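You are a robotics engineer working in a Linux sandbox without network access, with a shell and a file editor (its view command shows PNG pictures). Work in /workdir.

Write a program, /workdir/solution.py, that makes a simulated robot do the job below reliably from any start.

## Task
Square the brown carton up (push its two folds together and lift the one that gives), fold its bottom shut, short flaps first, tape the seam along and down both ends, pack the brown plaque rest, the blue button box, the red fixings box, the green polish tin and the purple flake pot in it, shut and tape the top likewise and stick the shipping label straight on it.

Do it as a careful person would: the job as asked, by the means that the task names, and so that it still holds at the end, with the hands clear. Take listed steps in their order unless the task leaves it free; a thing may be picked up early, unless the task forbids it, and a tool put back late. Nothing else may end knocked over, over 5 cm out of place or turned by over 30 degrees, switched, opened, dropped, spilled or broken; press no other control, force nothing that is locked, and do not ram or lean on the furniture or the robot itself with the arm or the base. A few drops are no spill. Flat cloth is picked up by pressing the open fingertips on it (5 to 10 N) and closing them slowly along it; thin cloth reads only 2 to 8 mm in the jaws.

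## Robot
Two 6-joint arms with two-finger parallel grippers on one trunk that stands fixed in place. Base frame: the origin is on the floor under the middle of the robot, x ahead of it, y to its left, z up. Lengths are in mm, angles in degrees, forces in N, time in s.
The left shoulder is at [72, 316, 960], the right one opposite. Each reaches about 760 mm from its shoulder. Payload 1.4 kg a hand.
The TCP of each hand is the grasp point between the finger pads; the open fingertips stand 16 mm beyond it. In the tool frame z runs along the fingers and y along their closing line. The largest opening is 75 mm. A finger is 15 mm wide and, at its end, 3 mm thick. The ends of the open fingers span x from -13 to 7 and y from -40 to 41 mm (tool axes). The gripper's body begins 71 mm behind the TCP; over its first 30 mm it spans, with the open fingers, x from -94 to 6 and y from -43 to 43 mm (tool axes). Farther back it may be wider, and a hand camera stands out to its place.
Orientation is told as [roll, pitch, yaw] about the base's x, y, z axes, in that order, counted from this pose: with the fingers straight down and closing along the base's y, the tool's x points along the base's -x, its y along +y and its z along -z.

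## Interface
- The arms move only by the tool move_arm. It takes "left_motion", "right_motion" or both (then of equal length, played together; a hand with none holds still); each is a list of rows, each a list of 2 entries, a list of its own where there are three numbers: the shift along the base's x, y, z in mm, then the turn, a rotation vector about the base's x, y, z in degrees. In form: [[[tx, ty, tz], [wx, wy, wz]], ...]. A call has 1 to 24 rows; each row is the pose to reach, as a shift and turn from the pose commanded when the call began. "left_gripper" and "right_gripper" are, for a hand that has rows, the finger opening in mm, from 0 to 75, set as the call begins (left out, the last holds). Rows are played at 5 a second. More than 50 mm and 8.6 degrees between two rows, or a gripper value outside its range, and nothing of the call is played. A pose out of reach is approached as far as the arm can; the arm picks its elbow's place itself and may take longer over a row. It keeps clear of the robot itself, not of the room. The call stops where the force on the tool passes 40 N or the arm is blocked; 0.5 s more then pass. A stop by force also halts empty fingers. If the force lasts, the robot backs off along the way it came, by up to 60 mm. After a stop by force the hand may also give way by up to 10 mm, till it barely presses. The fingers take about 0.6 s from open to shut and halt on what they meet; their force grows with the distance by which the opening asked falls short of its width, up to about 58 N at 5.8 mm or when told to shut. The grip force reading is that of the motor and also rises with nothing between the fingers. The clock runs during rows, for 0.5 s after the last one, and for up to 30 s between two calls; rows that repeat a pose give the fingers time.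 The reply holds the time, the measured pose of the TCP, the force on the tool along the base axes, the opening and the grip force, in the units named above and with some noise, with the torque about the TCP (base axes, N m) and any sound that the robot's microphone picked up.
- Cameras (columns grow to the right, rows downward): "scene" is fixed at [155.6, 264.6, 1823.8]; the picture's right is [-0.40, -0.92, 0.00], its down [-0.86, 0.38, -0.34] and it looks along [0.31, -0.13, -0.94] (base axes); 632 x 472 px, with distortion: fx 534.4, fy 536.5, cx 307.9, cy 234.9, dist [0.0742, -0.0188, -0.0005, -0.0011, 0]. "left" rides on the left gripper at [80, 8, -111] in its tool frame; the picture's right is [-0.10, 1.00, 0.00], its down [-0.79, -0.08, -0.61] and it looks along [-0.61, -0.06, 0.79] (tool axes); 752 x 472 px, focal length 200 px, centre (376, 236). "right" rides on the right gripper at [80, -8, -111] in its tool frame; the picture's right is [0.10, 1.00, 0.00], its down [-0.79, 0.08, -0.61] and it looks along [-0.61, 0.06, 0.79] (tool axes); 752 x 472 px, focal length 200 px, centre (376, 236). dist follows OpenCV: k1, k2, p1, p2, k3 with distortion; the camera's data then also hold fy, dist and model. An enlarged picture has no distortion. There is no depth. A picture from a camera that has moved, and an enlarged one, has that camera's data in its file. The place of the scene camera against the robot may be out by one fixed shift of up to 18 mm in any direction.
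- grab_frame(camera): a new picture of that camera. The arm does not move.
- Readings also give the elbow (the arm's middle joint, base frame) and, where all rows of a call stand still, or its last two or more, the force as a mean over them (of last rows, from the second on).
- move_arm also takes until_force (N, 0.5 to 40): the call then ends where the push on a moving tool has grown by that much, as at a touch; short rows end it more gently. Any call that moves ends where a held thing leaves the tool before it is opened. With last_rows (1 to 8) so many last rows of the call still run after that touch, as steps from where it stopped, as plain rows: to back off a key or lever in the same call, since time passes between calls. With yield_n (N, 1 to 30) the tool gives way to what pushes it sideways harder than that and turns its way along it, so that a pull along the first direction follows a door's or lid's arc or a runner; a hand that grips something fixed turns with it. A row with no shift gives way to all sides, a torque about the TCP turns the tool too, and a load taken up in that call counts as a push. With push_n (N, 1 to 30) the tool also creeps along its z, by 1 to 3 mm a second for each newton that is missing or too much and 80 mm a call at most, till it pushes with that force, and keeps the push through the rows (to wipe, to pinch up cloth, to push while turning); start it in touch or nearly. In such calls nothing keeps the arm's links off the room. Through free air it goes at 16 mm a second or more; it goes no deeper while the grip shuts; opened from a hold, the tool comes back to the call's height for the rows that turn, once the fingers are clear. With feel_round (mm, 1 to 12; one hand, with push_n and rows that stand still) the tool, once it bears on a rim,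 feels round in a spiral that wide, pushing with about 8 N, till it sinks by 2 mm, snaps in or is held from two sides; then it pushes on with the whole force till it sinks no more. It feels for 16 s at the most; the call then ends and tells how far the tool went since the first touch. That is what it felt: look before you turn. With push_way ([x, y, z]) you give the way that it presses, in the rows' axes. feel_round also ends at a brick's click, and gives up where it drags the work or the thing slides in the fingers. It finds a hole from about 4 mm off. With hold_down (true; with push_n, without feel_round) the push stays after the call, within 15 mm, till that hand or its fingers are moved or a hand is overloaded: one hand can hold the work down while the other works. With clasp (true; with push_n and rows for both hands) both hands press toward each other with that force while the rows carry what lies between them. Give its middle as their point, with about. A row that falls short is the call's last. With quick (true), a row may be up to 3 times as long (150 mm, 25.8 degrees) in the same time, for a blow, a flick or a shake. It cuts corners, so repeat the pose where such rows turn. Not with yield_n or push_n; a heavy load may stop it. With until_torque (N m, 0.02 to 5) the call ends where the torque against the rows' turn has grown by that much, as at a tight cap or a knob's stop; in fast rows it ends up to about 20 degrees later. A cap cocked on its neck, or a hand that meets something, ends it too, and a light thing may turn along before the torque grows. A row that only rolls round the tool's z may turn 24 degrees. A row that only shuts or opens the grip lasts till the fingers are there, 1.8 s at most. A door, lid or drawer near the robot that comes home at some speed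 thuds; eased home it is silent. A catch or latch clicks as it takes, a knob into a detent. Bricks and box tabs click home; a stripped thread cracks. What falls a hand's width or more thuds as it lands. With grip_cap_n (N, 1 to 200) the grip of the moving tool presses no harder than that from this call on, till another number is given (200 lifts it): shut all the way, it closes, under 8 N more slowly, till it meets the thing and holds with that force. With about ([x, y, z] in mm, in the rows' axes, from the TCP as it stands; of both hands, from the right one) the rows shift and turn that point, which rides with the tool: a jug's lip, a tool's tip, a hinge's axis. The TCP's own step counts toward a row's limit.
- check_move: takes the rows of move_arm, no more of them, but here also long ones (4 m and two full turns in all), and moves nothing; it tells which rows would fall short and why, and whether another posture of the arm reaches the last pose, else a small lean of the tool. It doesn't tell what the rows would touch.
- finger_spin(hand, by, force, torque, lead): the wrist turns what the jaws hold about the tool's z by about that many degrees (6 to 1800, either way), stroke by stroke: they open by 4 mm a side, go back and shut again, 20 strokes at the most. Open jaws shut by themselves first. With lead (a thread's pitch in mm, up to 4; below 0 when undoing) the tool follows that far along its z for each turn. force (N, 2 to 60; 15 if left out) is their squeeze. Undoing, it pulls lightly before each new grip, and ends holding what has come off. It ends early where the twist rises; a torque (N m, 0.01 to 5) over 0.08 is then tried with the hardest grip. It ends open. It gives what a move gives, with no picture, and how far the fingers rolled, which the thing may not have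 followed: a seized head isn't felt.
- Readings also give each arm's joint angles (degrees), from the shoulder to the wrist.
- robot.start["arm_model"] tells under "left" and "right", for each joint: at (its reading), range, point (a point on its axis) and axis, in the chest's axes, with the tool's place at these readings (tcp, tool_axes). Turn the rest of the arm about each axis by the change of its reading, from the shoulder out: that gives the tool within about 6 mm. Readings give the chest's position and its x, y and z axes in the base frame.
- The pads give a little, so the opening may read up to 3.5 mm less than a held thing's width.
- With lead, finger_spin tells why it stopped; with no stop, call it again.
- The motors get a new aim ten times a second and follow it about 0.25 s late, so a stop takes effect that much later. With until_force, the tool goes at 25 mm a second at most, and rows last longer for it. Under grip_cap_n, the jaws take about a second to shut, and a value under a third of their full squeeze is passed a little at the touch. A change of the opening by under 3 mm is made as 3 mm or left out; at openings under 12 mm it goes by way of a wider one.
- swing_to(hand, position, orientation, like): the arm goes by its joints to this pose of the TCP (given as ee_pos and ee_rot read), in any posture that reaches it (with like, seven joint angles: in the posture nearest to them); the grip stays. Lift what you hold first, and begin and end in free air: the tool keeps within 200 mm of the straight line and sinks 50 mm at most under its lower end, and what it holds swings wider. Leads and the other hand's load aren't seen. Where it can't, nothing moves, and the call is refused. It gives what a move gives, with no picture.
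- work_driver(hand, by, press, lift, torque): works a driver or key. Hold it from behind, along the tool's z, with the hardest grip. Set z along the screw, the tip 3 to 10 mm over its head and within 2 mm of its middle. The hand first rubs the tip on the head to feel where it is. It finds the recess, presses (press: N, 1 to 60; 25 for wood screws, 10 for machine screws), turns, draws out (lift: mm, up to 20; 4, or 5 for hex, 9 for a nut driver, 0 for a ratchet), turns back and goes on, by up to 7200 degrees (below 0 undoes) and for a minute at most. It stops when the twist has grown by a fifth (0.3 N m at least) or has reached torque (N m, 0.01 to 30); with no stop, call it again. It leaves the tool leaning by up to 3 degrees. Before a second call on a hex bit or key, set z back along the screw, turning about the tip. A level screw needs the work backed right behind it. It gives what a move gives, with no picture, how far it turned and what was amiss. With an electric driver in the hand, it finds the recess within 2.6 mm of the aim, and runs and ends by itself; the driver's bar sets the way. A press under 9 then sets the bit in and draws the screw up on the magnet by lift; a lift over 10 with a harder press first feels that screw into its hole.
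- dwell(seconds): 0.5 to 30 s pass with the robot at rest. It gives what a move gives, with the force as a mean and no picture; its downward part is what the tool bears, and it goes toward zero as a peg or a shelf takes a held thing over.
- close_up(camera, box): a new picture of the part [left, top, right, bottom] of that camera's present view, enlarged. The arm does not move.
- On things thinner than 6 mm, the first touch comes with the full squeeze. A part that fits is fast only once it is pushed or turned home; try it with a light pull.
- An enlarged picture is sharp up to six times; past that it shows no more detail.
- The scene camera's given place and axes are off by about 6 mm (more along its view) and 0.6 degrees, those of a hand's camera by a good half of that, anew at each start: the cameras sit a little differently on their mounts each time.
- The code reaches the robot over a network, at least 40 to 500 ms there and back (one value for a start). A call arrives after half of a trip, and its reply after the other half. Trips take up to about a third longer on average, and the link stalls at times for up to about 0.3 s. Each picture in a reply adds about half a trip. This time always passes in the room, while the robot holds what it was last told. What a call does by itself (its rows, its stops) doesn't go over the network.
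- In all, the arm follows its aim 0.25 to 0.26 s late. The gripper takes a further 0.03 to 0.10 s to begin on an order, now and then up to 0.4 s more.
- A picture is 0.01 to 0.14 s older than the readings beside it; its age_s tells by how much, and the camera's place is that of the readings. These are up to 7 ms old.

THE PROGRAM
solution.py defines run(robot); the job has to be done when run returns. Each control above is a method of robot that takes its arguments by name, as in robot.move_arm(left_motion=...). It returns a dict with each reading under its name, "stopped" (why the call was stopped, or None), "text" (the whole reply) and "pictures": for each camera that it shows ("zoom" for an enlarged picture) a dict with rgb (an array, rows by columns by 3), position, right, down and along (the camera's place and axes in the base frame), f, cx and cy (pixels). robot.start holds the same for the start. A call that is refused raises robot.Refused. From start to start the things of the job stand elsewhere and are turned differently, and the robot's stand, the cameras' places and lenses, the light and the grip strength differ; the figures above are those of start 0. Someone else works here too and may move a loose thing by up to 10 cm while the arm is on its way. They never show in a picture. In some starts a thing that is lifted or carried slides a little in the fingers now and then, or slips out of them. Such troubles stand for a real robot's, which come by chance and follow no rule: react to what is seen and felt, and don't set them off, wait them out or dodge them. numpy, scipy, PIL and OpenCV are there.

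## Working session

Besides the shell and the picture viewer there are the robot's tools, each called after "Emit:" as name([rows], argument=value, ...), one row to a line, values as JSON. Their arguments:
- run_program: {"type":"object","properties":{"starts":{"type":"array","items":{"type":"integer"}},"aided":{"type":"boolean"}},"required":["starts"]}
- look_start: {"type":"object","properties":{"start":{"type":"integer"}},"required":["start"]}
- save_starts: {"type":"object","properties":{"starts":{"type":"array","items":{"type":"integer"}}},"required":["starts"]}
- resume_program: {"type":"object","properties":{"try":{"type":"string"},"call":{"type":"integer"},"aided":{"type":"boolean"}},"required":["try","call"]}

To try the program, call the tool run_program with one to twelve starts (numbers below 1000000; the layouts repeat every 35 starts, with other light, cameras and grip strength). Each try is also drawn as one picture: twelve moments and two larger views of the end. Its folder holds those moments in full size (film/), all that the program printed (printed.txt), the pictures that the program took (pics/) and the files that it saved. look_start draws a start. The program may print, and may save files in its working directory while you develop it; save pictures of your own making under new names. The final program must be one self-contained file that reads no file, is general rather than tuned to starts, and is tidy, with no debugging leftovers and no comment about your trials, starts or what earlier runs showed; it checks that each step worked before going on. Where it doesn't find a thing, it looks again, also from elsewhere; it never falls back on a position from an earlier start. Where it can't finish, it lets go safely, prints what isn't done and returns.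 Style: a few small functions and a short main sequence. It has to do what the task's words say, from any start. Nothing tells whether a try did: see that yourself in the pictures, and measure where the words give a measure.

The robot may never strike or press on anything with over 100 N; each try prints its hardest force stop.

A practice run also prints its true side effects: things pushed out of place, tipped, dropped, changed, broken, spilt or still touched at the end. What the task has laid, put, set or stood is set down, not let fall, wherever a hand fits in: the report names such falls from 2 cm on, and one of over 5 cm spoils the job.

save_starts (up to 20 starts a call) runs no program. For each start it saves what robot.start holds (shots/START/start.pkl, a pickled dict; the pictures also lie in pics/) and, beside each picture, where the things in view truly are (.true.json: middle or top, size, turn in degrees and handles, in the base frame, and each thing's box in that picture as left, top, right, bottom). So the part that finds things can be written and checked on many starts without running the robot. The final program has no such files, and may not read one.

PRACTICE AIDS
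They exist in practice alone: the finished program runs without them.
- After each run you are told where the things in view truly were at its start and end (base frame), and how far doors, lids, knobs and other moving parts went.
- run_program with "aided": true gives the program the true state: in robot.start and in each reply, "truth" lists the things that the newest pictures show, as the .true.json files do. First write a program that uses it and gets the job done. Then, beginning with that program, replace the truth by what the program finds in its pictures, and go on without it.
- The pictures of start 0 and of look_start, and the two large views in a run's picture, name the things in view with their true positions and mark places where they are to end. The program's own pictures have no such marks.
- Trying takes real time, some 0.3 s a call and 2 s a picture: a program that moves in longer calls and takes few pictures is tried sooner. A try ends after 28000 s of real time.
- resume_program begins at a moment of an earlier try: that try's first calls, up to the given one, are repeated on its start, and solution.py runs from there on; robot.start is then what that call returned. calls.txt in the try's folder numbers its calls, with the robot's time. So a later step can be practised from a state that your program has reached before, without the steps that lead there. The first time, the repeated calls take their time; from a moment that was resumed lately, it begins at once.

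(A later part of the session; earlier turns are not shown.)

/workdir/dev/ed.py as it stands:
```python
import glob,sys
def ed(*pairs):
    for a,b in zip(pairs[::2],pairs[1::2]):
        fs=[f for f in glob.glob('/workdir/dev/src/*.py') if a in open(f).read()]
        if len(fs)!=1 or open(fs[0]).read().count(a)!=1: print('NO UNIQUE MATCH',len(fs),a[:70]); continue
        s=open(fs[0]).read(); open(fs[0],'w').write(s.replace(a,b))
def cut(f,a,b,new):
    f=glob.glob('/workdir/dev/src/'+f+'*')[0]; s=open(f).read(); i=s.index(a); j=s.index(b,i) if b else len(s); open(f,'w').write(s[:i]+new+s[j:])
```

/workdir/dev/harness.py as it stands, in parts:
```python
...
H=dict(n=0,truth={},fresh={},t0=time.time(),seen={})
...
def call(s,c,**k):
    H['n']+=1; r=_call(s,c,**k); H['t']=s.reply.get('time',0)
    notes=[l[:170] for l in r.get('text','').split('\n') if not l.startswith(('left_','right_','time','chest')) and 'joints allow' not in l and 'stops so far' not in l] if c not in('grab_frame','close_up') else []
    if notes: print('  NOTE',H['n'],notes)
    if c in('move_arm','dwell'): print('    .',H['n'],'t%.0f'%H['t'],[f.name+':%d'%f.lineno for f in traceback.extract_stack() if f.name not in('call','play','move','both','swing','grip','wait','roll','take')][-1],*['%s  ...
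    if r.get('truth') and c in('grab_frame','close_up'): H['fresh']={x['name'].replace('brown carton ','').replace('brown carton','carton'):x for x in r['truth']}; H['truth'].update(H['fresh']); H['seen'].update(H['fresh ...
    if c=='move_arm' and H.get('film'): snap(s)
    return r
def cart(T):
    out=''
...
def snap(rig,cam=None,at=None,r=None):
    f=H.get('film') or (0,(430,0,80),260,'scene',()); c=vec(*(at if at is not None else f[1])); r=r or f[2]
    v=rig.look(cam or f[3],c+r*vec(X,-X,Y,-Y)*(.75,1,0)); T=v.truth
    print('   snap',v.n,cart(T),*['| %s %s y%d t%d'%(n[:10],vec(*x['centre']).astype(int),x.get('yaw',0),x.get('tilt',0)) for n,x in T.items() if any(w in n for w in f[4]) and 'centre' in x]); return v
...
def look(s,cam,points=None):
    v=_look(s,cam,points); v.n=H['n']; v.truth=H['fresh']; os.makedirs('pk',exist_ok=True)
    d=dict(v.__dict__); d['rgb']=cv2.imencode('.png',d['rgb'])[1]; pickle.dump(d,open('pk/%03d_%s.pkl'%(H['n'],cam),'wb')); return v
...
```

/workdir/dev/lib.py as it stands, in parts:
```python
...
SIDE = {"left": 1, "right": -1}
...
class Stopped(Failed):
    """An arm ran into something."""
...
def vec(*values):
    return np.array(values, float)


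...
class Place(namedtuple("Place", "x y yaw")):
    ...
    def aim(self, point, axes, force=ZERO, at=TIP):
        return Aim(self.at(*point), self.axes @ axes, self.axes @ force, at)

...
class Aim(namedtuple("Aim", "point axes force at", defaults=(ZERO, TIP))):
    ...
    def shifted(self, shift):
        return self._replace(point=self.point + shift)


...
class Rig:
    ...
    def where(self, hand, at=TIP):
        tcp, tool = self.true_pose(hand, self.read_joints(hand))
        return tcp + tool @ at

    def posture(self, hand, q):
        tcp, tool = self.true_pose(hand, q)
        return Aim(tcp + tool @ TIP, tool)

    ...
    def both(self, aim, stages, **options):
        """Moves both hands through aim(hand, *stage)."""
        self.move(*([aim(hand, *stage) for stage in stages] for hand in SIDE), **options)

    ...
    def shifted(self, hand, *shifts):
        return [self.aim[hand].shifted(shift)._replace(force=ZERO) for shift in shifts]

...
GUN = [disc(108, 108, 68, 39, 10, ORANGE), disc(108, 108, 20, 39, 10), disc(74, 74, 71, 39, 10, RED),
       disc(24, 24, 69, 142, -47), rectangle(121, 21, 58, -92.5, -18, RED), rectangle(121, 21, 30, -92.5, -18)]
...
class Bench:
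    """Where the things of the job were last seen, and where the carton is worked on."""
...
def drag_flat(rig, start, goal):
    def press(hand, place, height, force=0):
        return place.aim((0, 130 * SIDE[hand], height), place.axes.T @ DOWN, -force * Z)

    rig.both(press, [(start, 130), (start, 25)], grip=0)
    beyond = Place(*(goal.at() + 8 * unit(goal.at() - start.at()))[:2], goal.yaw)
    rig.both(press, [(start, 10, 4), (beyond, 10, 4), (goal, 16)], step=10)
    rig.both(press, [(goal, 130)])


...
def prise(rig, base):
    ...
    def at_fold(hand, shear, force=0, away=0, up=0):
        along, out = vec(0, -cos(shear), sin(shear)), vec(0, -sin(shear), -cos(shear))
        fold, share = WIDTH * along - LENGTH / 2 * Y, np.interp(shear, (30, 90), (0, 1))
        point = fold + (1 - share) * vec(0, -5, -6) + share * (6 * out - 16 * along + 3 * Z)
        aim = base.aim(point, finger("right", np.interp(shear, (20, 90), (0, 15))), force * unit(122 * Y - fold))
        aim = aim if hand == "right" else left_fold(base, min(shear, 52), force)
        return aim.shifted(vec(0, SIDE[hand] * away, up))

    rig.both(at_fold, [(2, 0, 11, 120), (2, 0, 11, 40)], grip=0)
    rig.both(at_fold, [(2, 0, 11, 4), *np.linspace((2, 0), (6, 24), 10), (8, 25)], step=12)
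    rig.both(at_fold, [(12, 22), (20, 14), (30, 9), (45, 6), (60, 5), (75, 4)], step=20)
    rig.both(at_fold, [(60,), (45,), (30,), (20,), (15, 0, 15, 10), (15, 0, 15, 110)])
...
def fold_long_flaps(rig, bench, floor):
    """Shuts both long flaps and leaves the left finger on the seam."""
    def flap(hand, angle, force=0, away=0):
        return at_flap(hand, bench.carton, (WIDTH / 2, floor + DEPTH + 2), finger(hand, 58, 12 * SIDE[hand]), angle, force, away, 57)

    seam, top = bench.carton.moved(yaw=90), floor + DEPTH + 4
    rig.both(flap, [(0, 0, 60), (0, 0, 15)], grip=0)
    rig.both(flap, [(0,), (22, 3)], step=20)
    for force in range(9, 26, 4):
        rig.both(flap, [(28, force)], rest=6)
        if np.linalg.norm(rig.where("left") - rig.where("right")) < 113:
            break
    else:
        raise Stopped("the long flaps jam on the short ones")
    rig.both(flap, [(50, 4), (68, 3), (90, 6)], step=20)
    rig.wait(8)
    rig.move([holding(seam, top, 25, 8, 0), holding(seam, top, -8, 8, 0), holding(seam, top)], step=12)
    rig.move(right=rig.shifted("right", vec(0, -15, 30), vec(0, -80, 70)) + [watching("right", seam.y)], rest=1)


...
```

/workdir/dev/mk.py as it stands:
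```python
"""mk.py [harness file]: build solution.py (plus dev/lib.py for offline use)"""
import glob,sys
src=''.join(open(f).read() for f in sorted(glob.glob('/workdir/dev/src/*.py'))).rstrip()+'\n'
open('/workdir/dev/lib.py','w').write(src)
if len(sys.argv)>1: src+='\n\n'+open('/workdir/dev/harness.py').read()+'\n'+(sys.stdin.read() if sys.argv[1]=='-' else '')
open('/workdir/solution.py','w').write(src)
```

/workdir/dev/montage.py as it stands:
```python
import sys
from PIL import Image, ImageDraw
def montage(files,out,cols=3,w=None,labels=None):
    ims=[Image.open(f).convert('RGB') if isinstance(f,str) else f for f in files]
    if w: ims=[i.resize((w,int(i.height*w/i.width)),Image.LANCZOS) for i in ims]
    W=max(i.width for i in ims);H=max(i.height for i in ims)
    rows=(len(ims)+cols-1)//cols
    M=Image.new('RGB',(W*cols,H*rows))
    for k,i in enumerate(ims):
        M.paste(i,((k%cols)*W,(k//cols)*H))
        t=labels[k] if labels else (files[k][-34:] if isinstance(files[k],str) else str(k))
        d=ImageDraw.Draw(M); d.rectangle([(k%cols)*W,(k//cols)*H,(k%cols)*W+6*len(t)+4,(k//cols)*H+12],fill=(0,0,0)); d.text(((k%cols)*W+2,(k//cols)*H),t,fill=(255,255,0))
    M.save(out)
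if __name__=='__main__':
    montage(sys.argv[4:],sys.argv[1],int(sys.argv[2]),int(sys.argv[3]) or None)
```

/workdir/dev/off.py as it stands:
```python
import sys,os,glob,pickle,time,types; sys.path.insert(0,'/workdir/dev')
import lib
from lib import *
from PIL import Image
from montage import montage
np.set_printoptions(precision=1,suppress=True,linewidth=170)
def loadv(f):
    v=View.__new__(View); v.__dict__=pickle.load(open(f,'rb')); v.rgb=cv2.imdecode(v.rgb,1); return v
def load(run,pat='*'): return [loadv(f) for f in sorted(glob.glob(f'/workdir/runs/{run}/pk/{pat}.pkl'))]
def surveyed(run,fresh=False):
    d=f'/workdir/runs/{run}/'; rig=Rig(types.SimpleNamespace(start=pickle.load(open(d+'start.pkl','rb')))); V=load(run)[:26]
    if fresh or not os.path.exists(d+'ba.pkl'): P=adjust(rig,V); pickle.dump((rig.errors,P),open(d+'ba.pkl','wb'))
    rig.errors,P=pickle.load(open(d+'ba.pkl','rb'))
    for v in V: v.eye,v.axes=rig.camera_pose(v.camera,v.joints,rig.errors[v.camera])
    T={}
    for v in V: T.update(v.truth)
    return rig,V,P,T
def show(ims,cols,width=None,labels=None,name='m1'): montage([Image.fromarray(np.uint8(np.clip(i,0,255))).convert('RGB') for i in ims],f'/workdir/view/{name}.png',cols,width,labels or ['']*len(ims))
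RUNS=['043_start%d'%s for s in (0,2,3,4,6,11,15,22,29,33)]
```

View /workdir/view/m1.png

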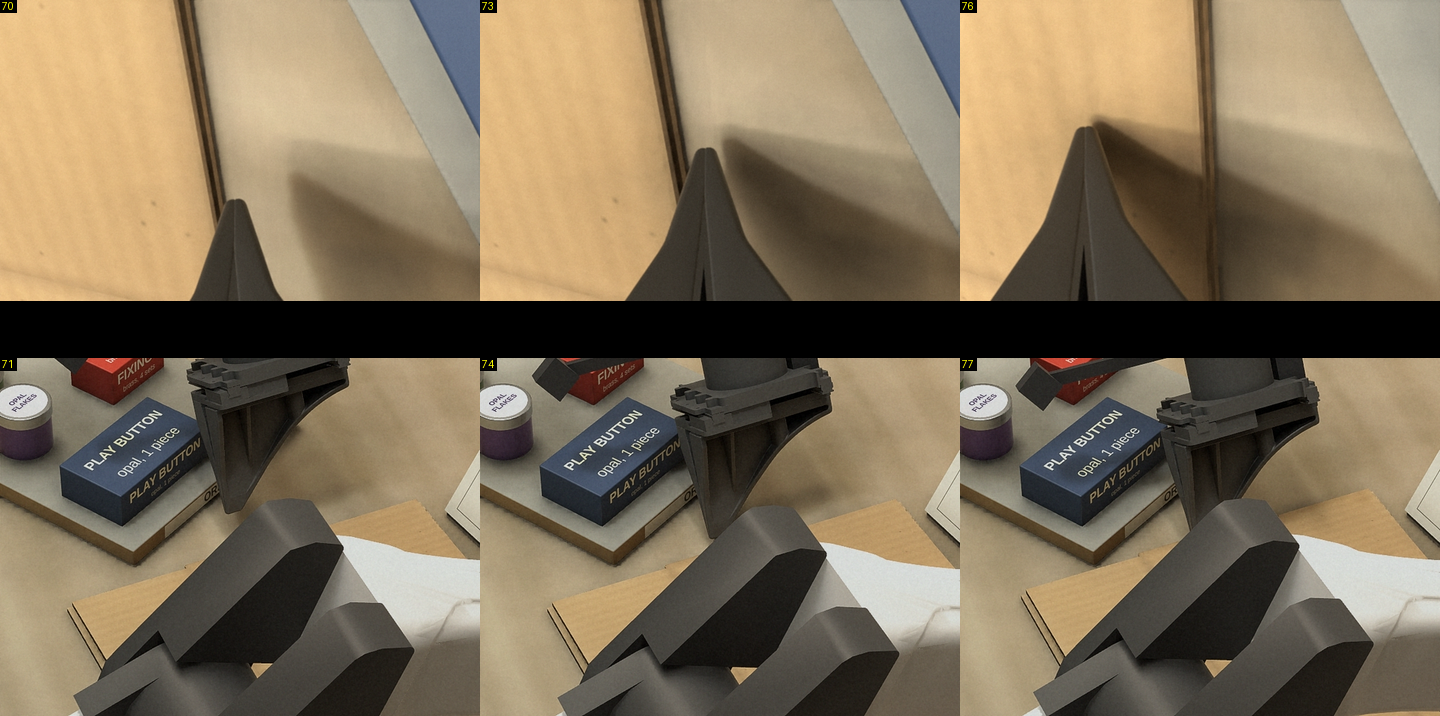

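```bash
cd /workdir/dev; python - <<'E'
from ed import *
ed('''        return aim.shifted(vec(0, SIDE[hand] * away, up))

    rig.both(at_fold, [(2, 0, 11, 120), (2, 0, 11, 40)], grip=0)
    rig.both(at_fold, [(2, 0, 11, 4), *np.linspace((2, 0), (6, 24), 10), (8, 25)], step=12)
''','''        return aim.shifted(vec(0, SIDE[hand] * away, felt_table[hand] + up))

    felt_table = dict.fromkeys(SIDE, 0)
    rig.both(at_fold, [(2, 0, 11, 120), (2, 0, 11, 30)], grip=0)
    rig.both(at_fold, [(2, 0, 11, -11)], step=8, rest=1)
    felt_table = {hand: min(rig.where(hand)[2] - 1, 5) for hand in SIDE}
    rig.both(at_fold, [(2, 0, 11), *np.linspace((2, 0), (3.5, 10), 5)], step=12)
    if rig.span() < 385:
        raise Stopped("a finger has missed its fold")
    rig.both(at_fold, [*np.linspace((4, 13), (6, 24), 5), (8, 25)], step=12)
''',
'''        if np.linalg.norm(rig.where("left") - rig.where("right")) < 113:''','''        if rig.span() < 113:''',
'''    def posture(self, hand, q):''','''    def span(self):
        return np.linalg.norm(self.where("left") - self.where("right"))

    def posture(self, hand, q):''',
'''    rig.both(press, [(start, 10, 4), (beyond, 10, 4), (goal, 16)], step=10)''','''    rig.both(press, [(start, 10, 5)] * 3 + [(beyond, 10, 5), (goal, 16)], step=10)''')
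s=open('harness.py').read()
s=s.replace("    if c=='move_arm' and H.get('film'): snap(s)\n","    if c=='move_arm' and H.get('film'): snap(s)\n    if c=='move_arm' and H.get('gun') and 'right' in s.load: print('  GUN',s.look('right').n)\n")
open('harness.py','w').write(s)
E
python mk.py - <<'E'
H['gun']=1
E
python - <<'E'
# survey fits with the weighted evidence
import sys; sys.path.insert(0,'/workdir/dev')
from off import *
for run in RUNS[:10]:
    rig,V,P,T=surveyed(run); lib.survey=lambda r:V; lib.adjust=lambda r,v:P
    b=Bench(rig); f=lambda p,n:(vec(*p[:2])-T[n]['centre'][:2]).round().astype(int) if n in T else None
    print(run[4:],'gun',f(b.gun,'red tape gun'),'lab',f(b.label,'shipping label'),'pb',f(b.board,'packing board'),'ob',f(b.order,'order board'),*[f(p,i.name) for i,p in b.items.items()],vec(*b.carton).round())
E
```

```text
start0 gun [4 7] lab [8 6] pb [4 7] ob [-2  3] [-7  3] [-7  5] [-8  5] [-7  3] [-6  4] [488.  56.   1.]
start2 gun [-1  1] lab [ 2 -2] pb [0 0] ob [-2 -9] [-3 -5] [ 1 -3] [ 0 -4] [ 0 -5] [ 1 -4] [360. -43. -17.]
start3 gun [-19  -4] lab [-18  -6] pb [-20  -5] ob [-5 -8] [-10  -7] [ -6 -11] [-5 -7] [-9 -8] [ -7 -10] [353. -41. -11.]
start4 gun [-8 -3] lab [-8 -5] pb [-10  -4] ob [-2 -3] [ -4 -10] [ 0 -2] [-2 -3] [-3 -5] [-2 -3] [433.  39.  -4.]
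start6 gun [ 2 -5] lab [ 2 -3] pb [-1 -3] ob [ 19 -12] [ 21 -11] [ 16 -13] [ 19 -14] [ 19 -12] [ 17 -11] [526. -61.  -1.]
start11 gun [-5  8] lab [-3  9] pb [-7  6] ob [-4  1] [-12 -20] [-5  0] [-6  0] [-7 -1] [-4 -1] [519. -16.  -3.]
start15 gun [-7  1] lab [-3  0] pb [-6  1] ob [-7  0] [-10  -3] [-8 -1] [-8  1] [-9 -1] [-8  0] [309. -26.  -1.]
start22 gun [-16   3] lab [-12   1] pb [-16   7] ob [-12   0] [-21   4] [-18   4] [-17   3] [-19   1] [-18   4] [472.  25.   5.]
start29 gun [-1 16] lab [ 6 12] pb [ 1 15] ob [-16  11] [-19   8] [-20  13] [-22  12] [-18   7] [-16  10] [428.   9.   7.]
start33 gun [ 1 -1] lab [ 3 -4] pb [ 0 -1] ob [ 5 -2] [ 3 -6] [ 5 -1] [ 5 -2] [ 4 -4] [ 4 -2] [379.  66.  23.]
```

Emit:
run_program(starts=[33,0,1,2,3,5,7,10,11,13,14,19], aided=true)

```text
start 33: the program ran to its end; ended at 1244 s after 607 calls; force stops 1, the hardest at 40 N; side effects: none; picture: runs/070_start33/film.png
truly, at the start (base frame, mm): brown carton middle [342.0, 144.0, 742.0], turned -66.0 degrees; brown plaque rest middle [574.0, 560.0, 767.0], turned -54.0 degrees; brown carton inside top [302.0, 126.0, 828.0], turned -66.0 degrees; blue button box middle [353.0, 456.0, 769.0], turned -54.0 degrees; red fixings box middle [472.0, 436.0, 770.0], turned -54.0 degrees; green polish tin middle [490.0, 548.0, 766.0], turned -54.0 degrees; purple flake pot middle [413.0, 523.0, 774.0], turned -54.0 degrees; shipping label middle [354.0, -387.0, 830.0], turned -86.0 degrees; brown carton front bottom flap middle [257.0, 106.0, 742.0], turned to 0.0 degrees (shut 90.0, open 0.0); brown carton left bottom flap middle [246.0, 140.0, 749.0], turned to 0.0 degrees (shut 90.0, open 0.0); brown carton back bottom flap middle [325.0, -49.0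, 752.0], turned to 0.0 degrees (shut 90.0, open 0.0); brown carton left wall middle [328.0, 176.0, 749.0], turned to 2.0 degrees (shut 90.0, open 0.0); brown carton back wall middle [411.0, -12.0, 752.0], turned to 178.0 degrees (shut 90.0, open 0.0); order board middle [463.0, 492.0, 747.0], turned -54.0 degrees; brown carton front top flap middle [428.0, 182.0, 742.0], turned to 0.0 degrees (shut 90.0, open 0.0); brown carton left top flap middle [411.0, 212.0, 749.0], turned to 0.0 degrees (shut 90.0, open 0.0)
truly, at the end (base frame, mm): brown carton middle [463.0, -134.0, 792.0], turned -168.0 degrees; brown carton inside top [446.0, -49.0, 748.0], turned -168.0 degrees; shipping label middle [354.0, -387.0, 830.0], turned -86.0 degrees; red tape gun middle [379.0, -235.0, 784.0], turned 2.0 degrees; label feeder middle [380.0, -385.0, 792.0], turned -86.0 degrees; brown carton right top flap middle [369.0, -65.0, 839.0], turned to 90.0 degrees (shut 90.0, open 0.0); brown carton front top flap middle [455.0, -92.0, 843.0], turned to 90.2 degrees (shut 90.0, open 0.0); packing board middle [394.0, -312.0, 747.0], turned -86.0 degrees; brown carton right wall middle [326.0, -73.0, 792.0], turned to 89.8 degrees (shut 90.0, open 0.0); brown carton back top flap middle [437.0, -6.0, 843.0], turned to 90.3 degrees (shut 90.0, open 0.0); brown carton back wall middle [428.0, 36.0, 792.0], turned to 90.2 degrees (shut 90.0, open 0.0); brown carton left top flap middle [523.0, -33.0, 839.0], turned to 90.0 degrees (shut 90.0, open 0.0); brown carton front bottom flap middle [455.0, -92.0, 742.0], turned to 90.0 degrees (shut 90.0, open 0.0)
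truly, parts that move: brown carton front bottom flap turns from 90 (shut) to 0 (open) degrees: 0 at the start, 0 to 90.3 on the way, 90 at the end; brown carton left bottom flap turns from 90 (shut) to 0 (open) degrees: 0 at the start, 0 to 144.6 on the way, 89.7 at the end; brown carton back bottom flap turns from 90 (shut) to 0 (open) degrees: 0 at the start, 0 to 90.3 on the way, 90 at the end; brown carton left wall turns from 90 (shut) to 0 (open) degrees: 2 at the start, 2 to 135 on the way, 89.8 at the end; brown carton back wall turns from 90 (shut) to 0 (open) degrees: 178 at the start, 45 to 178 on the way, 90.2 at the end; brown carton front top flap turns from 90 (shut) to 0 (open) degrees: 0 at the start, -5.1 to 90.3 on the way, 90.2 at the end; brown carton left top flap turns from 90 (shut) to 0 (open) degrees: 0 at the start, -77.5 to 137.2 on the way, 90 at the end; brown carton right bottom flap turns from 90 (shut) to 0 (open) degrees: -0 at the start, -0 to 144.1 on the way, 89.7 at the end

start 0: the program ran to its end; ended at 915 s after 432 calls; force stops 0; side effects: none; picture: runs/070_start0/film.png
truly, at the start (base frame, mm): brown plaque rest middle [454.0, 527.0, 767.0], turned 67.0 degrees; brown carton inside top [442.0, 133.0, 828.0], turned -90.0 degrees; blue button box middle [656.0, 390.0, 769.0], turned 67.0 degrees; red fixings box middle [612.0, 502.0, 770.0], turned 67.0 degrees; green polish tin middle [507.0, 460.0, 766.0], turned 67.0 degrees; purple flake pot middle [567.0, 407.0, 774.0], turned 67.0 degrees; shipping label middle [465.0, -407.0, 830.0], turned -88.0 degrees; brown carton back bottom flap middle [394.0, -38.0, 752.0], turned to 0.0 degrees (shut 90.0, open 0.0); brown carton front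 bottom flap middle [393.0, 132.0, 742.0], turned to 0.0 degrees (shut 90.0, open 0.0); brown carton left bottom flap middle [396.0, 168.0, 749.0], turned to 0.0 degrees (shut 90.0, open 0.0); brown carton back wall middle [488.0, -37.0, 752.0], turned to 178.0 degrees (shut 90.0, open 0.0); brown carton left wall middle [486.0, 168.0, 749.0], turned to 2.0 degrees (shut 90.0, open 0.0); brown carton back top flap middle [582.0, -36.0, 752.0], turned to 0.0 degrees (shut 90.0, open 0.0); red tape gun middle [502.0, -248.0, 784.0], turned 2.0 degrees; brown carton front top flap middle [580.0, 134.0, 742.0], turned to 0.0 degrees (shut 90.0, open 0.0); brown carton left top flap middle [576.0, 169.0, 749.0], turned to 0.0 degrees (shut 90.0, open 0.0)
truly, at the end (base frame, mm): brown carton middle [461.0, -136.0, 792.0], turned -170.0 degrees; brown carton inside top [445.0, -51.0, 748.0], turned -170.0 degrees; blue button box middle [500.0, -13.0, 761.0], turned -170.0 degrees; shipping label middle [452.0, -95.0, 845.0], turned -80.0 degrees; brown carton right top flap middle [367.0, -65.0, 839.0], turned to 90.0 degrees (shut 90.0, open 0.0); brown carton front top flap middle [453.0, -94.0, 843.0], turned to 90.3 degrees (shut 90.0, open 0.0); brown carton right wall middle [325.0, -73.0, 792.0], turned to 89.8 degrees (shut 90.0, open 0.0); brown carton back top flap middle [437.0, -8.0, 843.0], turned to 90.2 degrees (shut 90.0, open 0.0); red tape gun middle [500.0, -254.0, 784.0], turned -1.0 degrees; brown carton left top flap middle [522.0, -37.0, 839.0], turned to 90.0 degrees (shut 90.0, open 0.0); label feeder middle [491.0, -406.0, 792.0], turned -88.0 degrees; brown carton front bottom flap middle [453.0, -94.0, 742.0], turned to 90.0 degrees (shut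 90.0, open 0.0); packing board middle [507.0, -334.0, 747.0], turned -88.0 degrees; brown carton back wall middle [429.0, 34.0, 792.0], turned to 90.2 degrees (shut 90.0, open 0.0)
truly, parts that move: brown carton back bottom flap turns from 90 (shut) to 0 (open) degrees: 0 at the start, 0 to 90.3 on the way, 90 at the end; brown carton front bottom flap turns from 90 (shut) to 0 (open) degrees: 0 at the start, 0 to 90.3 on the way, 90 at the end; brown carton left bottom flap turns from 90 (shut) to 0 (open) degrees: 0 at the start, 0 to 144.9 on the way, 89.7 at the end; brown carton back wall turns from 90 (shut) to 0 (open) degrees: 178 at the start, 45 to 178 on the way, 90.2 at the end; brown carton left wall turns from 90 (shut) to 0 (open) degrees: 2 at the start, 2 to 135 on the way, 89.8 at the end; brown carton back top flap turns from 90 (shut) to 0 (open) degrees: 0 at the start, -0.4 to 90.3 on the way, 90.2 at the end; brown carton front top flap turns from 90 (shut) to 0 (open) degrees: 0 at the start, -6.7 to 90.3 on the way, 90.3 at the end; brown carton left top flap turns from 90 (shut) to 0 (open) degrees: 0 at the start, -76.4 to 137.2 on the way, 90 at the end

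start 1: the program ran to its end; ended at 1245 s after 542 calls; force stops 0; side effects: none; picture: runs/070_start1/film.png
truly, at the start (base frame, mm): brown carton middle [513.0, -15.0, 742.0], turned -87.0 degrees; brown plaque rest middle [583.0, 495.0, 767.0], turned -20.0 degrees; brown carton inside top [468.0, -18.0, 828.0], turned -87.0 degrees; blue button box middle [457.0, 286.0, 769.0], turned -20.0 degrees; red fixings box middle [567.0, 336.0, 770.0], turned -20.0 degrees; green polish tin middle [519.0, 439.0, 766.0], turned -20.0 degrees; purple flake pot middle [469.0, 375.0, 774.0], turned -20.0 degrees; shipping label middle [461.0, -527.0, 830.0], turned -91.0 degrees; brown carton front bottom flap middle [419.0, -21.0, 742.0], turned to 0.0 degrees (shut 90.0, open 0.0); brown carton left bottom flap middle [421.0, 14.0, 749.0], turned to 0.0 degrees (shut 90.0, open 0.0); brown carton back bottom flap middle [429.0, -190.0, 752.0], turned to 0.0 degrees (shut 90.0, open 0.0); brown carton right bottom flap middle [435.0, -225.0, 745.0], turned to -0.0 degrees (shut 90.0, open 0.0); brown carton left wall middle [511.0, 20.0, 749.0], turned to 2.0 degrees (shut 90.0, open 0.0); brown carton back wall middle [523.0, -185.0, 752.0], turned to 178.0 degrees (shut 90.0, open 0.0); order board middle [528.0, 377.0, 747.0], turned -20.0 degrees; brown carton left top flap middle [600.0, 25.0, 749.0], turned to 0.0 degrees (shut 90.0, open 0.0)
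truly, at the end (base frame, mm): brown carton middle [485.0, -117.0, 792.0], turned -169.0 degrees; brown carton inside top [469.0, -32.0, 748.0], turned -169.0 degrees; blue button box middle [525.0, 9.0, 761.0], turned -171.0 degrees; red fixings box middle [402.0, -85.0, 762.0], turned -171.0 degrees; shipping label middle [480.0, -76.0, 845.0], turned -79.0 degrees; brown carton right top flap middle [391.0, -46.0, 839.0], turned to 89.9 degrees (shut 90.0, open 0.0); brown carton front top flap middle [477.0, -74.0, 843.0], turned to 90.2 degrees (shut 90.0, open 0.0); red tape gun middle [503.0, -374.0, 784.0], turned -6.0 degrees; brown carton right wall middle [349.0, -54.0, 792.0], turned to 89.7 degrees (shut 90.0, open 0.0); brown carton back top flap middle [460.0, 11.0, 843.0], turned to 90.1 degrees (shut 90.0, open 0.0); brown carton back wall middle [452.0, 54.0, 792.0], turned to 90.3 degrees (shut 90.0, open 0.0); order board middle [528.0, 377.0, 747.0], turned -20.0 degrees; label feeder middle [487.0, -527.0, 792.0], turned -91.0 degrees; brown carton left top flap middle [546.0, -17.0, 839.0], turned to 89.9 degrees (shut 90.0, open 0.0); packing board middle [507.0, -456.0, 747.0], turned -91.0 degrees
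truly, parts that move: brown carton front bottom flap turns from 90 (shut) to 0 (open) degrees: 0 at the start, 0 to 90.3 on the way, 90 at the end; brown carton left bottom flap turns from 90 (shut) to 0 (open) degrees: 0 at the start, 0 to 145.2 on the way, 89.7 at the end; brown carton back bottom flap turns from 90 (shut) to 0 (open) degrees: 0 at the start, 0 to 90.3 on the way, 90 at the end; brown carton right bottom flap turns from 90 (shut) to 0 (open) degrees: -0 at the start, -0 to 145.8 on the way, 89.7 at the end; brown carton left wall turns from 90 (shut) to 0 (open) degrees: 2 at the start, 2 to 119.3 on the way, 89.7 at the end; brown carton back wall turns from 90 (shut) to 0 (open) degrees: 178 at the start, 45 to 178 on the way, 90.3 at the end; brown carton left top flap turns from 90 (shut) to 0 (open) degrees: 0 at the start, -76.5 to 137.3 on the way, 89.9 at the end; brown carton back top flap turns from 90 (shut) to 0 (open) degrees: 0 at the start, -0.8 to 90.3 on the way, 90.1 at the end

start 2: the program ran to its end; ended at 316 s after 155 calls; force stops 1, the hardest at 49 N; side effects: none; picture: runs/070_start2/film.png
truly, at the start (base frame, mm): brown carton middle [382.0, 37.0, 742.0], turned -107.0 degrees; brown plaque rest middle [500.0, 488.0, 767.0], turned -26.0 degrees; brown carton inside top [339.0, 50.0, 828.0], turned -107.0 degrees; blue button box middle [353.0, 293.0, 769.0], turned -26.0 degrees; red fixings box middle [467.0, 331.0, 770.0], turned -26.0 degrees; green polish tin middle [431.0, 439.0, 766.0], turned -26.0 degrees; purple flake pot middle [374.0, 381.0, 774.0], turned -26.0 degrees; shipping label middle [303.0, -522.0, 830.0], turned -93.0 degrees; brown carton back bottom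 flap middle [243.0, -98.0, 752.0], turned to 0.0 degrees (shut 90.0, open 0.0); brown carton front bottom flap middle [292.0, 64.0, 742.0], turned to 0.0 degrees (shut 90.0, open 0.0); brown carton left bottom flap middle [306.0, 97.0, 749.0], turned to 0.0 degrees (shut 90.0, open 0.0); brown carton back wall middle [333.0, -125.0, 752.0], turned to 178.0 degrees (shut 90.0, open 0.0); order board middle [433.0, 376.0, 747.0], turned -26.0 degrees; brown carton right bottom flap middle [237.0, -133.0, 745.0], turned to -0.0 degrees (shut 90.0, open 0.0); brown carton left wall middle [392.0, 71.0, 749.0], turned to 2.0 degrees (shut 90.0, open 0.0); brown carton back top flap middle [423.0, -152.0, 752.0], turned to 0.0 degrees (shut 90.0, open 0.0)
truly, at the end (base frame, mm): brown carton middle [382.0, 102.0, 876.0], turned -169.0 degrees; brown plaque rest middle [500.0, 488.0, 767.0], turned -26.0 degrees; brown carton inside top [398.0, 17.0, 921.0], turned -169.0 degrees; blue button box middle [353.0, 293.0, 769.0], turned -26.0 degrees; red fixings box middle [467.0, 331.0, 770.0], turned -26.0 degrees; green polish tin middle [431.0, 439.0, 766.0], turned -26.0 degrees; purple flake pot middle [374.0, 381.0, 774.0], turned -26.0 degrees; shipping label middle [303.0, -522.0, 830.0], turned -93.0 degrees; brown carton front bottom flap middle [388.0, 68.0, 953.0], turned to 52.9 degrees (shut 90.0, open 0.0); brown carton back bottom flap middle [405.0, -35.0, 953.0], turned to 53.2 degrees (shut 90.0, open 0.0); brown carton back wall middle [412.0, -69.0, 876.0], turned to 90.9 degrees (shut 90.0, open 0.0); red tape gun middle [307.0, -279.0, 778.0], turned -38.0 degrees; brown carton right bottom flap middle [319.0, 1.0, 925.0], turned to 88.2 degrees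 (shut 90.0, open 0.0); brown carton left bottom flap middle [474.0, 32.0, 925.0], turned to 88.2 degrees (shut 90.0, open 0.0); brown carton right wall middle [277.0, -7.0, 876.0], turned to 89.1 degrees (shut 90.0, open 0.0); brown carton front top flap middle [382.0, 100.0, 783.0], turned to 2.0 degrees (shut 90.0, open 0.0)
truly, parts that move: brown carton back bottom flap turns from 90 (shut) to 0 (open) degrees: 0 at the start, 0 to 90.3 on the way, 53.2 at the end; brown carton front bottom flap turns from 90 (shut) to 0 (open) degrees: 0 at the start, 0 to 90.3 on the way, 52.9 at the end; brown carton left bottom flap turns from 90 (shut) to 0 (open) degrees: 0 at the start, 0 to 143 on the way, 88.2 at the end; brown carton back wall turns from 90 (shut) to 0 (open) degrees: 178 at the start, 45 to 178 on the way, 90.9 at the end; brown carton right bottom flap turns from 90 (shut) to 0 (open) degrees: -0 at the start, -0 to 144 on the way, 88.2 at the end; brown carton left wall turns from 90 (shut) to 0 (open) degrees: 2 at the start, 2 to 118.4 on the way, 89.1 at the end; brown carton back top flap turns from 90 (shut) to 0 (open) degrees: 0 at the start, -0.5 to 0.7 on the way, -0.4 at the end; brown carton right top flap turns from 90 (shut) to 0 (open) degrees: -0 at the start, -0 to -0 on the way, -0 at the end

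start 3: the program ran to its end; ended at 1259 s after 591 calls; force stops 0; side effects: none; picture: runs/070_start3/film.png
truly, at the start (base frame, mm): brown carton middle [380.0, 44.0, 742.0], turned -100.0 degrees; brown plaque rest middle [475.0, 249.0, 767.0], turned 179.0 degrees; brown carton inside top [337.0, 52.0, 828.0], turned -100.0 degrees; blue button box middle [526.0, 488.0, 769.0], turned 179.0 degrees; red fixings box middle [439.0, 405.0, 770.0], turned 179.0 degrees; green polish tin middle [517.0, 323.0, 766.0], turned 179.0 degrees; purple flake pot middle [544.0, 399.0, 774.0], turned 179.0 degrees; shipping label middle [311.0, -512.0, 830.0], turned -90.0 degrees; red tape gun middle [354.0, -354.0, 784.0], turned 0.0 degrees; label feeder middle [337.0, -512.0, 792.0], turned -90.0 degrees; packing board middle [356.0, -439.0, 747.0], turned -90.0 degrees; brown carton right wall middle [344.0, -158.0, 745.0], turned to 2.0 degrees (shut 90.0, open 0.0); brown carton right bottom flap middle [256.0, -141.0, 745.0], turned to -0.0 degrees (shut 90.0, open 0.0); brown carton back wall middle [350.0, -123.0, 752.0], turned to 178.0 degrees (shut 90.0, open 0.0); brown carton back bottom flap middle [258.0, -106.0, 752.0], turned to 0.0 degrees (shut 90.0, open 0.0); brown carton back top flap middle [443.0, -139.0, 752.0], turned to 0.0 degrees (shut 90.0, open 0.0)
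truly, at the end (base frame, mm): brown carton middle [481.0, -123.0, 792.0], turned -169.0 degrees; brown plaque rest middle [502.0, -69.0, 759.0], turned 11.0 degrees; brown carton inside top [464.0, -38.0, 748.0], turned -169.0 degrees; shipping label middle [311.0, -512.0, 830.0], turned -90.0 degrees; brown carton right top flap middle [387.0, -53.0, 839.0], turned to 90.0 degrees (shut 90.0, open 0.0); brown carton front top flap middle [472.0, -81.0, 843.0], turned to 90.2 degrees (shut 90.0, open 0.0); red tape gun middle [456.0, -215.0, 769.0], turned 6.0 degrees; brown carton right wall middle [344.0, -61.0, 792.0], turned to 89.8 degrees (shut 90.0, open 0.0); label feeder middle [337.0, -512.0, 792.0], turned -90.0 degrees; packing board middle [356.0, -440.0, 747.0], turned -90.0 degrees; brown carton back top flap middle [455.0, 5.0, 843.0], turned to 90.3 degrees (shut 90.0, open 0.0); order board middle [489.0, 378.0, 747.0], turned 179.0 degrees; brown carton back wall middle [447.0, 47.0, 792.0], turned to 90.2 degrees (shut 90.0, open 0.0); brown carton left top flap middle [541.0, -23.0, 839.0], turned to 90.0 degrees (shut 90.0, open 0.0); brown carton front bottom flap middle [472.0, -81.0, 742.0], turned to 90.0 degrees (shut 90.0, open 0.0)
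truly, parts that move: brown carton right wall turns from 90 (shut) to 0 (open) degrees: 2 at the start, 2 to 135 on the way, 89.8 at the end; brown carton right bottom flap turns from 90 (shut) to 0 (open) degrees: -0 at the start, -0 to 145 on the way, 89.7 at the end; brown carton back wall turns from 90 (shut) to 0 (open) degrees: 178 at the start, 45 to 178 on the way, 90.2 at the end; brown carton back bottom flap turns from 90 (shut) to 0 (open) degrees: 0 at the start, 0 to 90.3 on the way, 90 at the end; brown carton back top flap turns from 90 (shut) to 0 (open) degrees: 0 at the start, -0.5 to 90.3 on the way, 90.3 at the end; brown carton left wall turns from 90 (shut) to 0 (open) degrees: 2 at the start, 2 to 135 on the way, 89.8 at the end; brown carton right top flap turns from 90 (shut) to 0 (open) degrees: -0 at the start, -74.2 to 135.2 on the way, 90 at the end; brown carton left top flap turns from 90 (shut) to 0 (open) degrees: 0 at the start, -76.1 to 137.2 on the way, 90 at the end

start 5: the program ran to its end; ended at 908 s after 410 calls; force stops 0; side effects: none; picture: runs/070_start5/film.png
truly, at the start (base frame, mm): brown carton middle [356.0, 77.0, 742.0], turned -113.0 degrees; brown plaque rest middle [603.0, 349.0, 767.0], turned -101.0 degrees; brown carton inside top [315.0, 95.0, 828.0], turned -113.0 degrees; blue button box middle [376.0, 438.0, 769.0], turned -101.0 degrees; red fixings box middle [443.0, 339.0, 770.0], turned -101.0 degrees; green polish tin middle [537.0, 402.0, 766.0], turned -101.0 degrees; purple flake pot middle [466.0, 441.0, 774.0], turned -101.0 degrees; shipping label middle [301.0, -495.0, 830.0], turned -92.0 degrees; brown carton back bottom flap middle [204.0, -43.0,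 752.0], turned to 0.0 degrees (shut 90.0, open 0.0); brown carton back wall middle [291.0, -79.0, 752.0], turned to 178.0 degrees (shut 90.0, open 0.0); brown carton front bottom flap middle [270.0, 113.0, 742.0], turned to 0.0 degrees (shut 90.0, open 0.0); brown carton left bottom flap middle [287.0, 144.0, 749.0], turned to 0.0 degrees (shut 90.0, open 0.0); brown carton left wall middle [370.0, 110.0, 749.0], turned to 2.0 degrees (shut 90.0, open 0.0); brown carton back top flap middle [377.0, -116.0, 752.0], turned to 0.0 degrees (shut 90.0, open 0.0); brown carton front top flap middle [443.0, 41.0, 742.0], turned to 0.0 degrees (shut 90.0, open 0.0); brown carton left top flap middle [453.0, 75.0, 749.0], turned to 0.0 degrees (shut 90.0, open 0.0)
truly, at the end (base frame, mm): brown carton middle [468.0, -129.0, 792.0], turned -169.0 degrees; brown plaque rest middle [488.0, -76.0, 759.0], turned -169.0 degrees; brown carton inside top [452.0, -44.0, 748.0], turned -169.0 degrees; shipping label middle [453.0, -88.0, 845.0], turned -79.0 degrees; red tape gun middle [348.0, -339.0, 784.0], turned -2.0 degrees; brown carton right top flap middle [374.0, -59.0, 839.0], turned to 90.0 degrees (shut 90.0, open 0.0); brown carton front top flap middle [460.0, -87.0, 843.0], turned to 90.2 degrees (shut 90.0, open 0.0); brown carton right wall middle [332.0, -68.0, 792.0], turned to 89.8 degrees (shut 90.0, open 0.0); label feeder middle [327.0, -495.0, 792.0], turned -92.0 degrees; packing board middle [348.0, -424.0, 747.0], turned -92.0 degrees; brown carton back top flap middle [443.0, -1.0, 843.0], turned to 90.2 degrees (shut 90.0, open 0.0); brown carton back wall middle [435.0, 41.0, 792.0], turned to 90.2 degrees (shut 90.0, open 0.0); order board middle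 [477.0, 383.0, 747.0], turned -101.0 degrees; brown carton left top flap middle [529.0, -29.0, 839.0], turned to 90.0 degrees (shut 90.0, open 0.0); brown carton front bottom flap middle [460.0, -87.0, 742.0], turned to 90.0 degrees (shut 90.0, open 0.0)
truly, parts that move: brown carton back bottom flap turns from 90 (shut) to 0 (open) degrees: 0 at the start, 0 to 90.3 on the way, 90 at the end; brown carton back wall turns from 90 (shut) to 0 (open) degrees: 178 at the start, 45 to 178 on the way, 90.2 at the end; brown carton front bottom flap turns from 90 (shut) to 0 (open) degrees: 0 at the start, 0 to 90.3 on the way, 90 at the end; brown carton left bottom flap turns from 90 (shut) to 0 (open) degrees: 0 at the start, 0 to 143.6 on the way, 89.7 at the end; brown carton left wall turns from 90 (shut) to 0 (open) degrees: 2 at the start, 2 to 119.7 on the way, 89.8 at the end; brown carton back top flap turns from 90 (shut) to 0 (open) degrees: 0 at the start, 0 to 90.3 on the way, 90.2 at the end; brown carton front top flap turns from 90 (shut) to 0 (open) degrees: 0 at the start, -4.3 to 90.3 on the way, 90.2 at the end; brown carton left top flap turns from 90 (shut) to 0 (open) degrees: 0 at the start, -68.5 to 137.2 on the way, 90 at the end

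start 7: the program ran to its end; ended at 935 s after 470 calls; force stops 0; side effects: none; picture: runs/070_start7/film.png
truly, at the start (base frame, mm): brown plaque rest middle [417.0, 362.0, 767.0], turned 134.0 degrees; brown carton inside top [372.0, 93.0, 828.0], turned -86.0 degrees; blue button box middle [620.0, 497.0, 769.0], turned 134.0 degrees; red fixings box middle [500.0, 499.0, 770.0], turned 134.0 degrees; green polish tin middle [498.0, 385.0, 766.0], turned 134.0 degrees; purple flake pot middle [571.0, 421.0, 774.0], turned 134.0 degrees; shipping label middle [414.0, -420.0, 830.0], turned -84.0 degrees; label feeder middle [440.0, -417.0, 792.0], turned -84.0 degrees; packing board middle [451.0, -343.0, 747.0], turned -84.0 degrees; red tape gun middle [440.0, -259.0, 784.0], turned 6.0 degrees; brown carton left bottom flap middle [324.0, 125.0, 749.0], turned to 0.0 degrees (shut 90.0, open 0.0); brown carton right bottom flap middle [343.0, -114.0, 745.0], turned to -0.0 degrees (shut 90.0, open 0.0); brown carton front bottom flap middle [323.0, 90.0, 742.0], turned to 0.0 degrees (shut 90.0, open 0.0); brown carton left wall middle [414.0, 132.0, 749.0], turned to 2.0 degrees (shut 90.0, open 0.0); brown carton back bottom flap middle [336.0, -80.0, 752.0], turned to 0.0 degrees (shut 90.0, open 0.0); brown carton right wall middle [432.0, -108.0, 745.0], turned to 2.0 degrees (shut 90.0, open 0.0)
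truly, at the end (base frame, mm): brown carton middle [453.0, -121.0, 792.0], turned -168.0 degrees; brown carton inside top [435.0, -36.0, 748.0], turned -168.0 degrees; shipping label middle [414.0, -420.0, 830.0], turned -84.0 degrees; brown carton right top flap middle [358.0, -52.0, 839.0], turned to 90.0 degrees (shut 90.0, open 0.0); red tape gun middle [435.0, -261.0, 784.0], turned 6.0 degrees; brown carton front top flap middle [444.0, -79.0, 843.0], turned to 90.3 degrees (shut 90.0, open 0.0); label feeder middle [440.0, -417.0, 792.0], turned -84.0 degrees; brown carton right wall middle [315.0, -61.0, 792.0], turned to 89.8 degrees (shut 90.0, open 0.0); packing board middle [451.0, -343.0, 747.0], turned -84.0 degrees; brown carton back top flap middle [425.0, 7.0, 843.0], turned to 90.3 degrees (shut 90.0, open 0.0); brown carton back wall middle [417.0, 49.0, 792.0], turned to 90.2 degrees (shut 90.0, open 0.0); brown carton left top flap middle [512.0, -20.0, 839.0], turned to 90.0 degrees (shut 90.0, open 0.0)
truly, parts that move: brown carton left bottom flap turns from 90 (shut) to 0 (open) degrees: 0 at the start, 0 to 143.5 on the way, 89.7 at the end; brown carton right bottom flap turns from 90 (shut) to 0 (open) degrees: -0 at the start, -0 to 144.2 on the way, 89.7 at the end; brown carton front bottom flap turns from 90 (shut) to 0 (open) degrees: 0 at the start, -1.2 to 90.3 on the way, 90 at the end; brown carton left wall turns from 90 (shut) to 0 (open) degrees: 2 at the start, 2 to 135 on the way, 89.8 at the end; brown carton back bottom flap turns from 90 (shut) to 0 (open) degrees: 0 at the start, -1 to 90.3 on the way, 90 at the end; brown carton right wall turns from 90 (shut) to 0 (open) degrees: 2 at the start, 2 to 135 on the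 way, 89.8 at the end; brown carton left top flap turns from 90 (shut) to 0 (open) degrees: 0 at the start, -76.6 to 137.2 on the way, 90 at the end; brown carton front top flap turns from 90 (shut) to 0 (open) degrees: 0 at the start, -5.5 to 90.3 on the way, 90.3 at the end

start 10: the program ran to its end; ended at 1044 s after 500 calls; force stops 0; side effects: none; picture: runs/070_start10/film.png
truly, at the start (base frame, mm): brown plaque rest middle [594.0, 568.0, 767.0], turned 37.0 degrees; brown carton inside top [418.0, 134.0, 828.0], turned -98.0 degrees; blue button box middle [701.0, 349.0, 769.0], turned 37.0 degrees; red fixings box middle [719.0, 468.0, 770.0], turned 37.0 degrees; green polish tin middle [607.0, 484.0, 766.0], turned 37.0 degrees; purple flake pot middle [633.0, 407.0, 774.0], turned 37.0 degrees; shipping label middle [445.0, -387.0, 830.0], turned -95.0 degrees; brown carton back bottom flap middle [345.0, -27.0, 752.0], turned to 0.0 degrees (shut 90.0, open 0.0); brown carton right bottom flap middle [344.0, -62.0, 745.0], turned to -0.0 degrees (shut 90.0, open 0.0); brown carton front bottom flap middle [370.0, 141.0, 742.0], turned to 0.0 degrees (shut 90.0, open 0.0); brown carton back wall middle [438.0, -40.0, 752.0], turned to 178.0 degrees (shut 90.0, open 0.0); brown carton left bottom flap middle [379.0, 175.0, 749.0], turned to 0.0 degrees (shut 90.0, open 0.0); brown carton right wall middle [433.0, -75.0, 745.0], turned to 2.0 degrees (shut 90.0, open 0.0); brown carton left wall middle [468.0, 162.0, 749.0], turned to 2.0 degrees (shut 90.0, open 0.0); brown carton back top flap middle [531.0, -54.0, 752.0], turned to 0.0 degrees (shut 90.0, open 0.0); brown carton right top flap middle [522.0, -88.0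, 745.0], turned to -0.0 degrees (shut 90.0, open 0.0)
truly, at the end (base frame, mm): brown carton middle [478.0, -132.0, 792.0], turned -173.0 degrees; brown carton inside top [468.0, -46.0, 748.0], turned -173.0 degrees; blue button box middle [514.0, -11.0, 761.0], turned -175.0 degrees; red fixings box middle [396.0, -95.0, 762.0], turned -175.0 degrees; purple flake pot middle [438.0, -6.0, 765.0], turned -113.0 degrees; shipping label middle [448.0, -386.0, 830.0], turned -96.0 degrees; label feeder middle [474.0, -389.0, 792.0], turned -96.0 degrees; brown carton right top flap middle [389.0, -55.0, 839.0], turned to 90.0 degrees (shut 90.0, open 0.0); brown carton front top flap middle [473.0, -90.0, 843.0], turned to 90.3 degrees (shut 90.0, open 0.0); brown carton back top flap middle [462.0, -3.0, 843.0], turned to 90.0 degrees (shut 90.0, open 0.0); red tape gun middle [497.0, -238.0, 784.0], turned -8.0 degrees; brown carton right wall middle [346.0, -60.0, 792.0], turned to 89.7 degrees (shut 90.0, open 0.0); brown carton back wall middle [457.0, 40.0, 792.0], turned to 90.3 degrees (shut 90.0, open 0.0); packing board middle [497.0, -320.0, 747.0], turned -95.0 degrees; brown carton left top flap middle [545.0, -37.0, 839.0], turned to 90.0 degrees (shut 90.0, open 0.0)
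truly, parts that move: brown carton back bottom flap turns from 90 (shut) to 0 (open) degrees: 0 at the start, -1.1 to 90.3 on the way, 90 at the end; brown carton right bottom flap turns from 90 (shut) to 0 (open) degrees: -0 at the start, -0 to 144.9 on the way, 89.7 at the end; brown carton front bottom flap turns from 90 (shut) to 0 (open) degrees: 0 at the start, -1 to 90.3 on the way, 90 at the end; brown carton back wall turns from 90 (shut) to 0 (open) degrees: 178 at the start, 45 to 178 on the way, 90.3 at the end; brown carton left bottom flap turns from 90 (shut) to 0 (open) degrees: 0 at the start, 0 to 144.6 on the way, 89.7 at the end; brown carton right wall turns from 90 (shut) to 0 (open) degrees: 2 at the start, 2 to 135 on the way, 89.7 at the end; brown carton left wall turns from 90 (shut) to 0 (open) degrees: 2 at the start, 2 to 118.7 on the way, 89.7 at the end; brown carton back top flap turns from 90 (shut) to 0 (open) degrees: 0 at the start, -0.1 to 90.3 on the way, 90 at the end

start 11: the program ran to its end; ended at 322 s after 157 calls; force stops 0; side effects: none; picture: runs/070_start11/film.png
truly, at the start (base frame, mm): brown carton middle [527.0, 63.0, 742.0], turned -93.0 degrees; brown plaque rest middle [567.0, 569.0, 767.0], turned 13.0 degrees; brown carton inside top [483.0, 66.0, 828.0], turned -93.0 degrees; blue button box middle [576.0, 324.0, 769.0], turned 13.0 degrees; red fixings box middle [640.0, 426.0, 770.0], turned 13.0 degrees; green polish tin middle [545.0, 487.0, 766.0], turned 13.0 degrees; purple flake pot middle [537.0, 406.0, 774.0], turned 13.0 degrees; shipping label middle [566.0, -460.0, 830.0], turned -87.0 degrees; label feeder middle [592.0, -458.0, 792.0], turned -87.0 degrees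; brown carton right bottom flap middle [427.0, -137.0, 745.0], turned to -0.0 degrees (shut 90.0, open 0.0); packing board middle [607.0, -385.0, 747.0], turned -87.0 degrees; brown carton back bottom flap middle [425.0, -101.0, 752.0], turned to 0.0 degrees (shut 90.0, open 0.0); red tape gun middle [601.0, -300.0, 784.0], turned 3.0 degrees; brown carton back wall middle [518.0, -106.0, 752.0], turned to 178.0 degrees (shut 90.0, open 0.0)
truly, at the end (base frame, mm): brown carton middle [460.0, 38.0, 876.0], turned -172.0 degrees; brown plaque rest middle [567.0, 569.0, 767.0], turned 13.0 degrees; brown carton inside top [472.0, -48.0, 921.0], turned -172.0 degrees; blue button box middle [576.0, 324.0, 769.0], turned 13.0 degrees; red fixings box middle [640.0, 426.0, 770.0], turned 13.0 degrees; green polish tin middle [545.0, 487.0, 766.0], turned 13.0 degrees; purple flake pot middle [537.0, 406.0, 774.0], turned 13.0 degrees; shipping label middle [566.0, -460.0, 830.0], turned -87.0 degrees; brown carton back bottom flap middle [472.0, -101.0, 953.0], turned to 53.4 degrees (shut 90.0, open 0.0); brown carton right bottom flap middle [391.0, -61.0, 924.0], turned to 89.4 degrees (shut 90.0, open 0.0); brown carton back wall middle [477.0, -135.0, 876.0], turned to 92.3 degrees (shut 90.0, open 0.0); brown carton right wall middle [348.0, -65.0, 876.0], turned to 87.7 degrees (shut 90.0, open 0.0); brown carton front bottom flap middle [465.0, 4.0, 953.0], turned to 52.9 degrees (shut 90.0, open 0.0); brown carton left bottom flap middle [546.0, -37.0, 924.0], turned to 89.3 degrees (shut 90.0, open 0.0); brown carton right top flap middle [348.0, -65.0, 787.0], turned to 0.0 degrees (shut 90.0, open 0.0); brown carton back top flap middle [477.0, -135.0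, 783.0], turned to 0.9 degrees (shut 90.0, open 0.0)
truly, parts that move: brown carton right bottom flap turns from 90 (shut) to 0 (open) degrees: -0 at the start, -0 to 146.1 on the way, 89.4 at the end; brown carton back bottom flap turns from 90 (shut) to 0 (open) degrees: 0 at the start, 0 to 90.3 on the way, 53.4 at the end; brown carton back wall turns from 90 (shut) to 0 (open) degrees: 178 at the start, 45 to 178 on the way, 92.3 at the end; brown carton left bottom flap turns from 90 (shut) to 0 (open) degrees: 0 at the start, 0 to 144.7 on the way, 89.3 at the end; brown carton right wall turns from 90 (shut) to 0 (open) degrees: 2 at the start, 2 to 135 on the way, 87.7 at the end; brown carton right top flap turns from 90 (shut) to 0 (open) degrees: -0 at the start, -0 to -0 on the way, 0 at the end; brown carton front bottom flap turns from 90 (shut) to 0 (open) degrees: 0 at the start, 0 to 90.3 on the way, 52.9 at the end; brown carton left wall turns from 90 (shut) to 0 (open) degrees: 2 at the start, 2 to 118.4 on the way, 87.7 at the end

start 13: the program ran to its end; ended at 1049 s after 548 calls; force stops 1, the hardest at 48 N; side effects: none; picture: runs/070_start13/film.png
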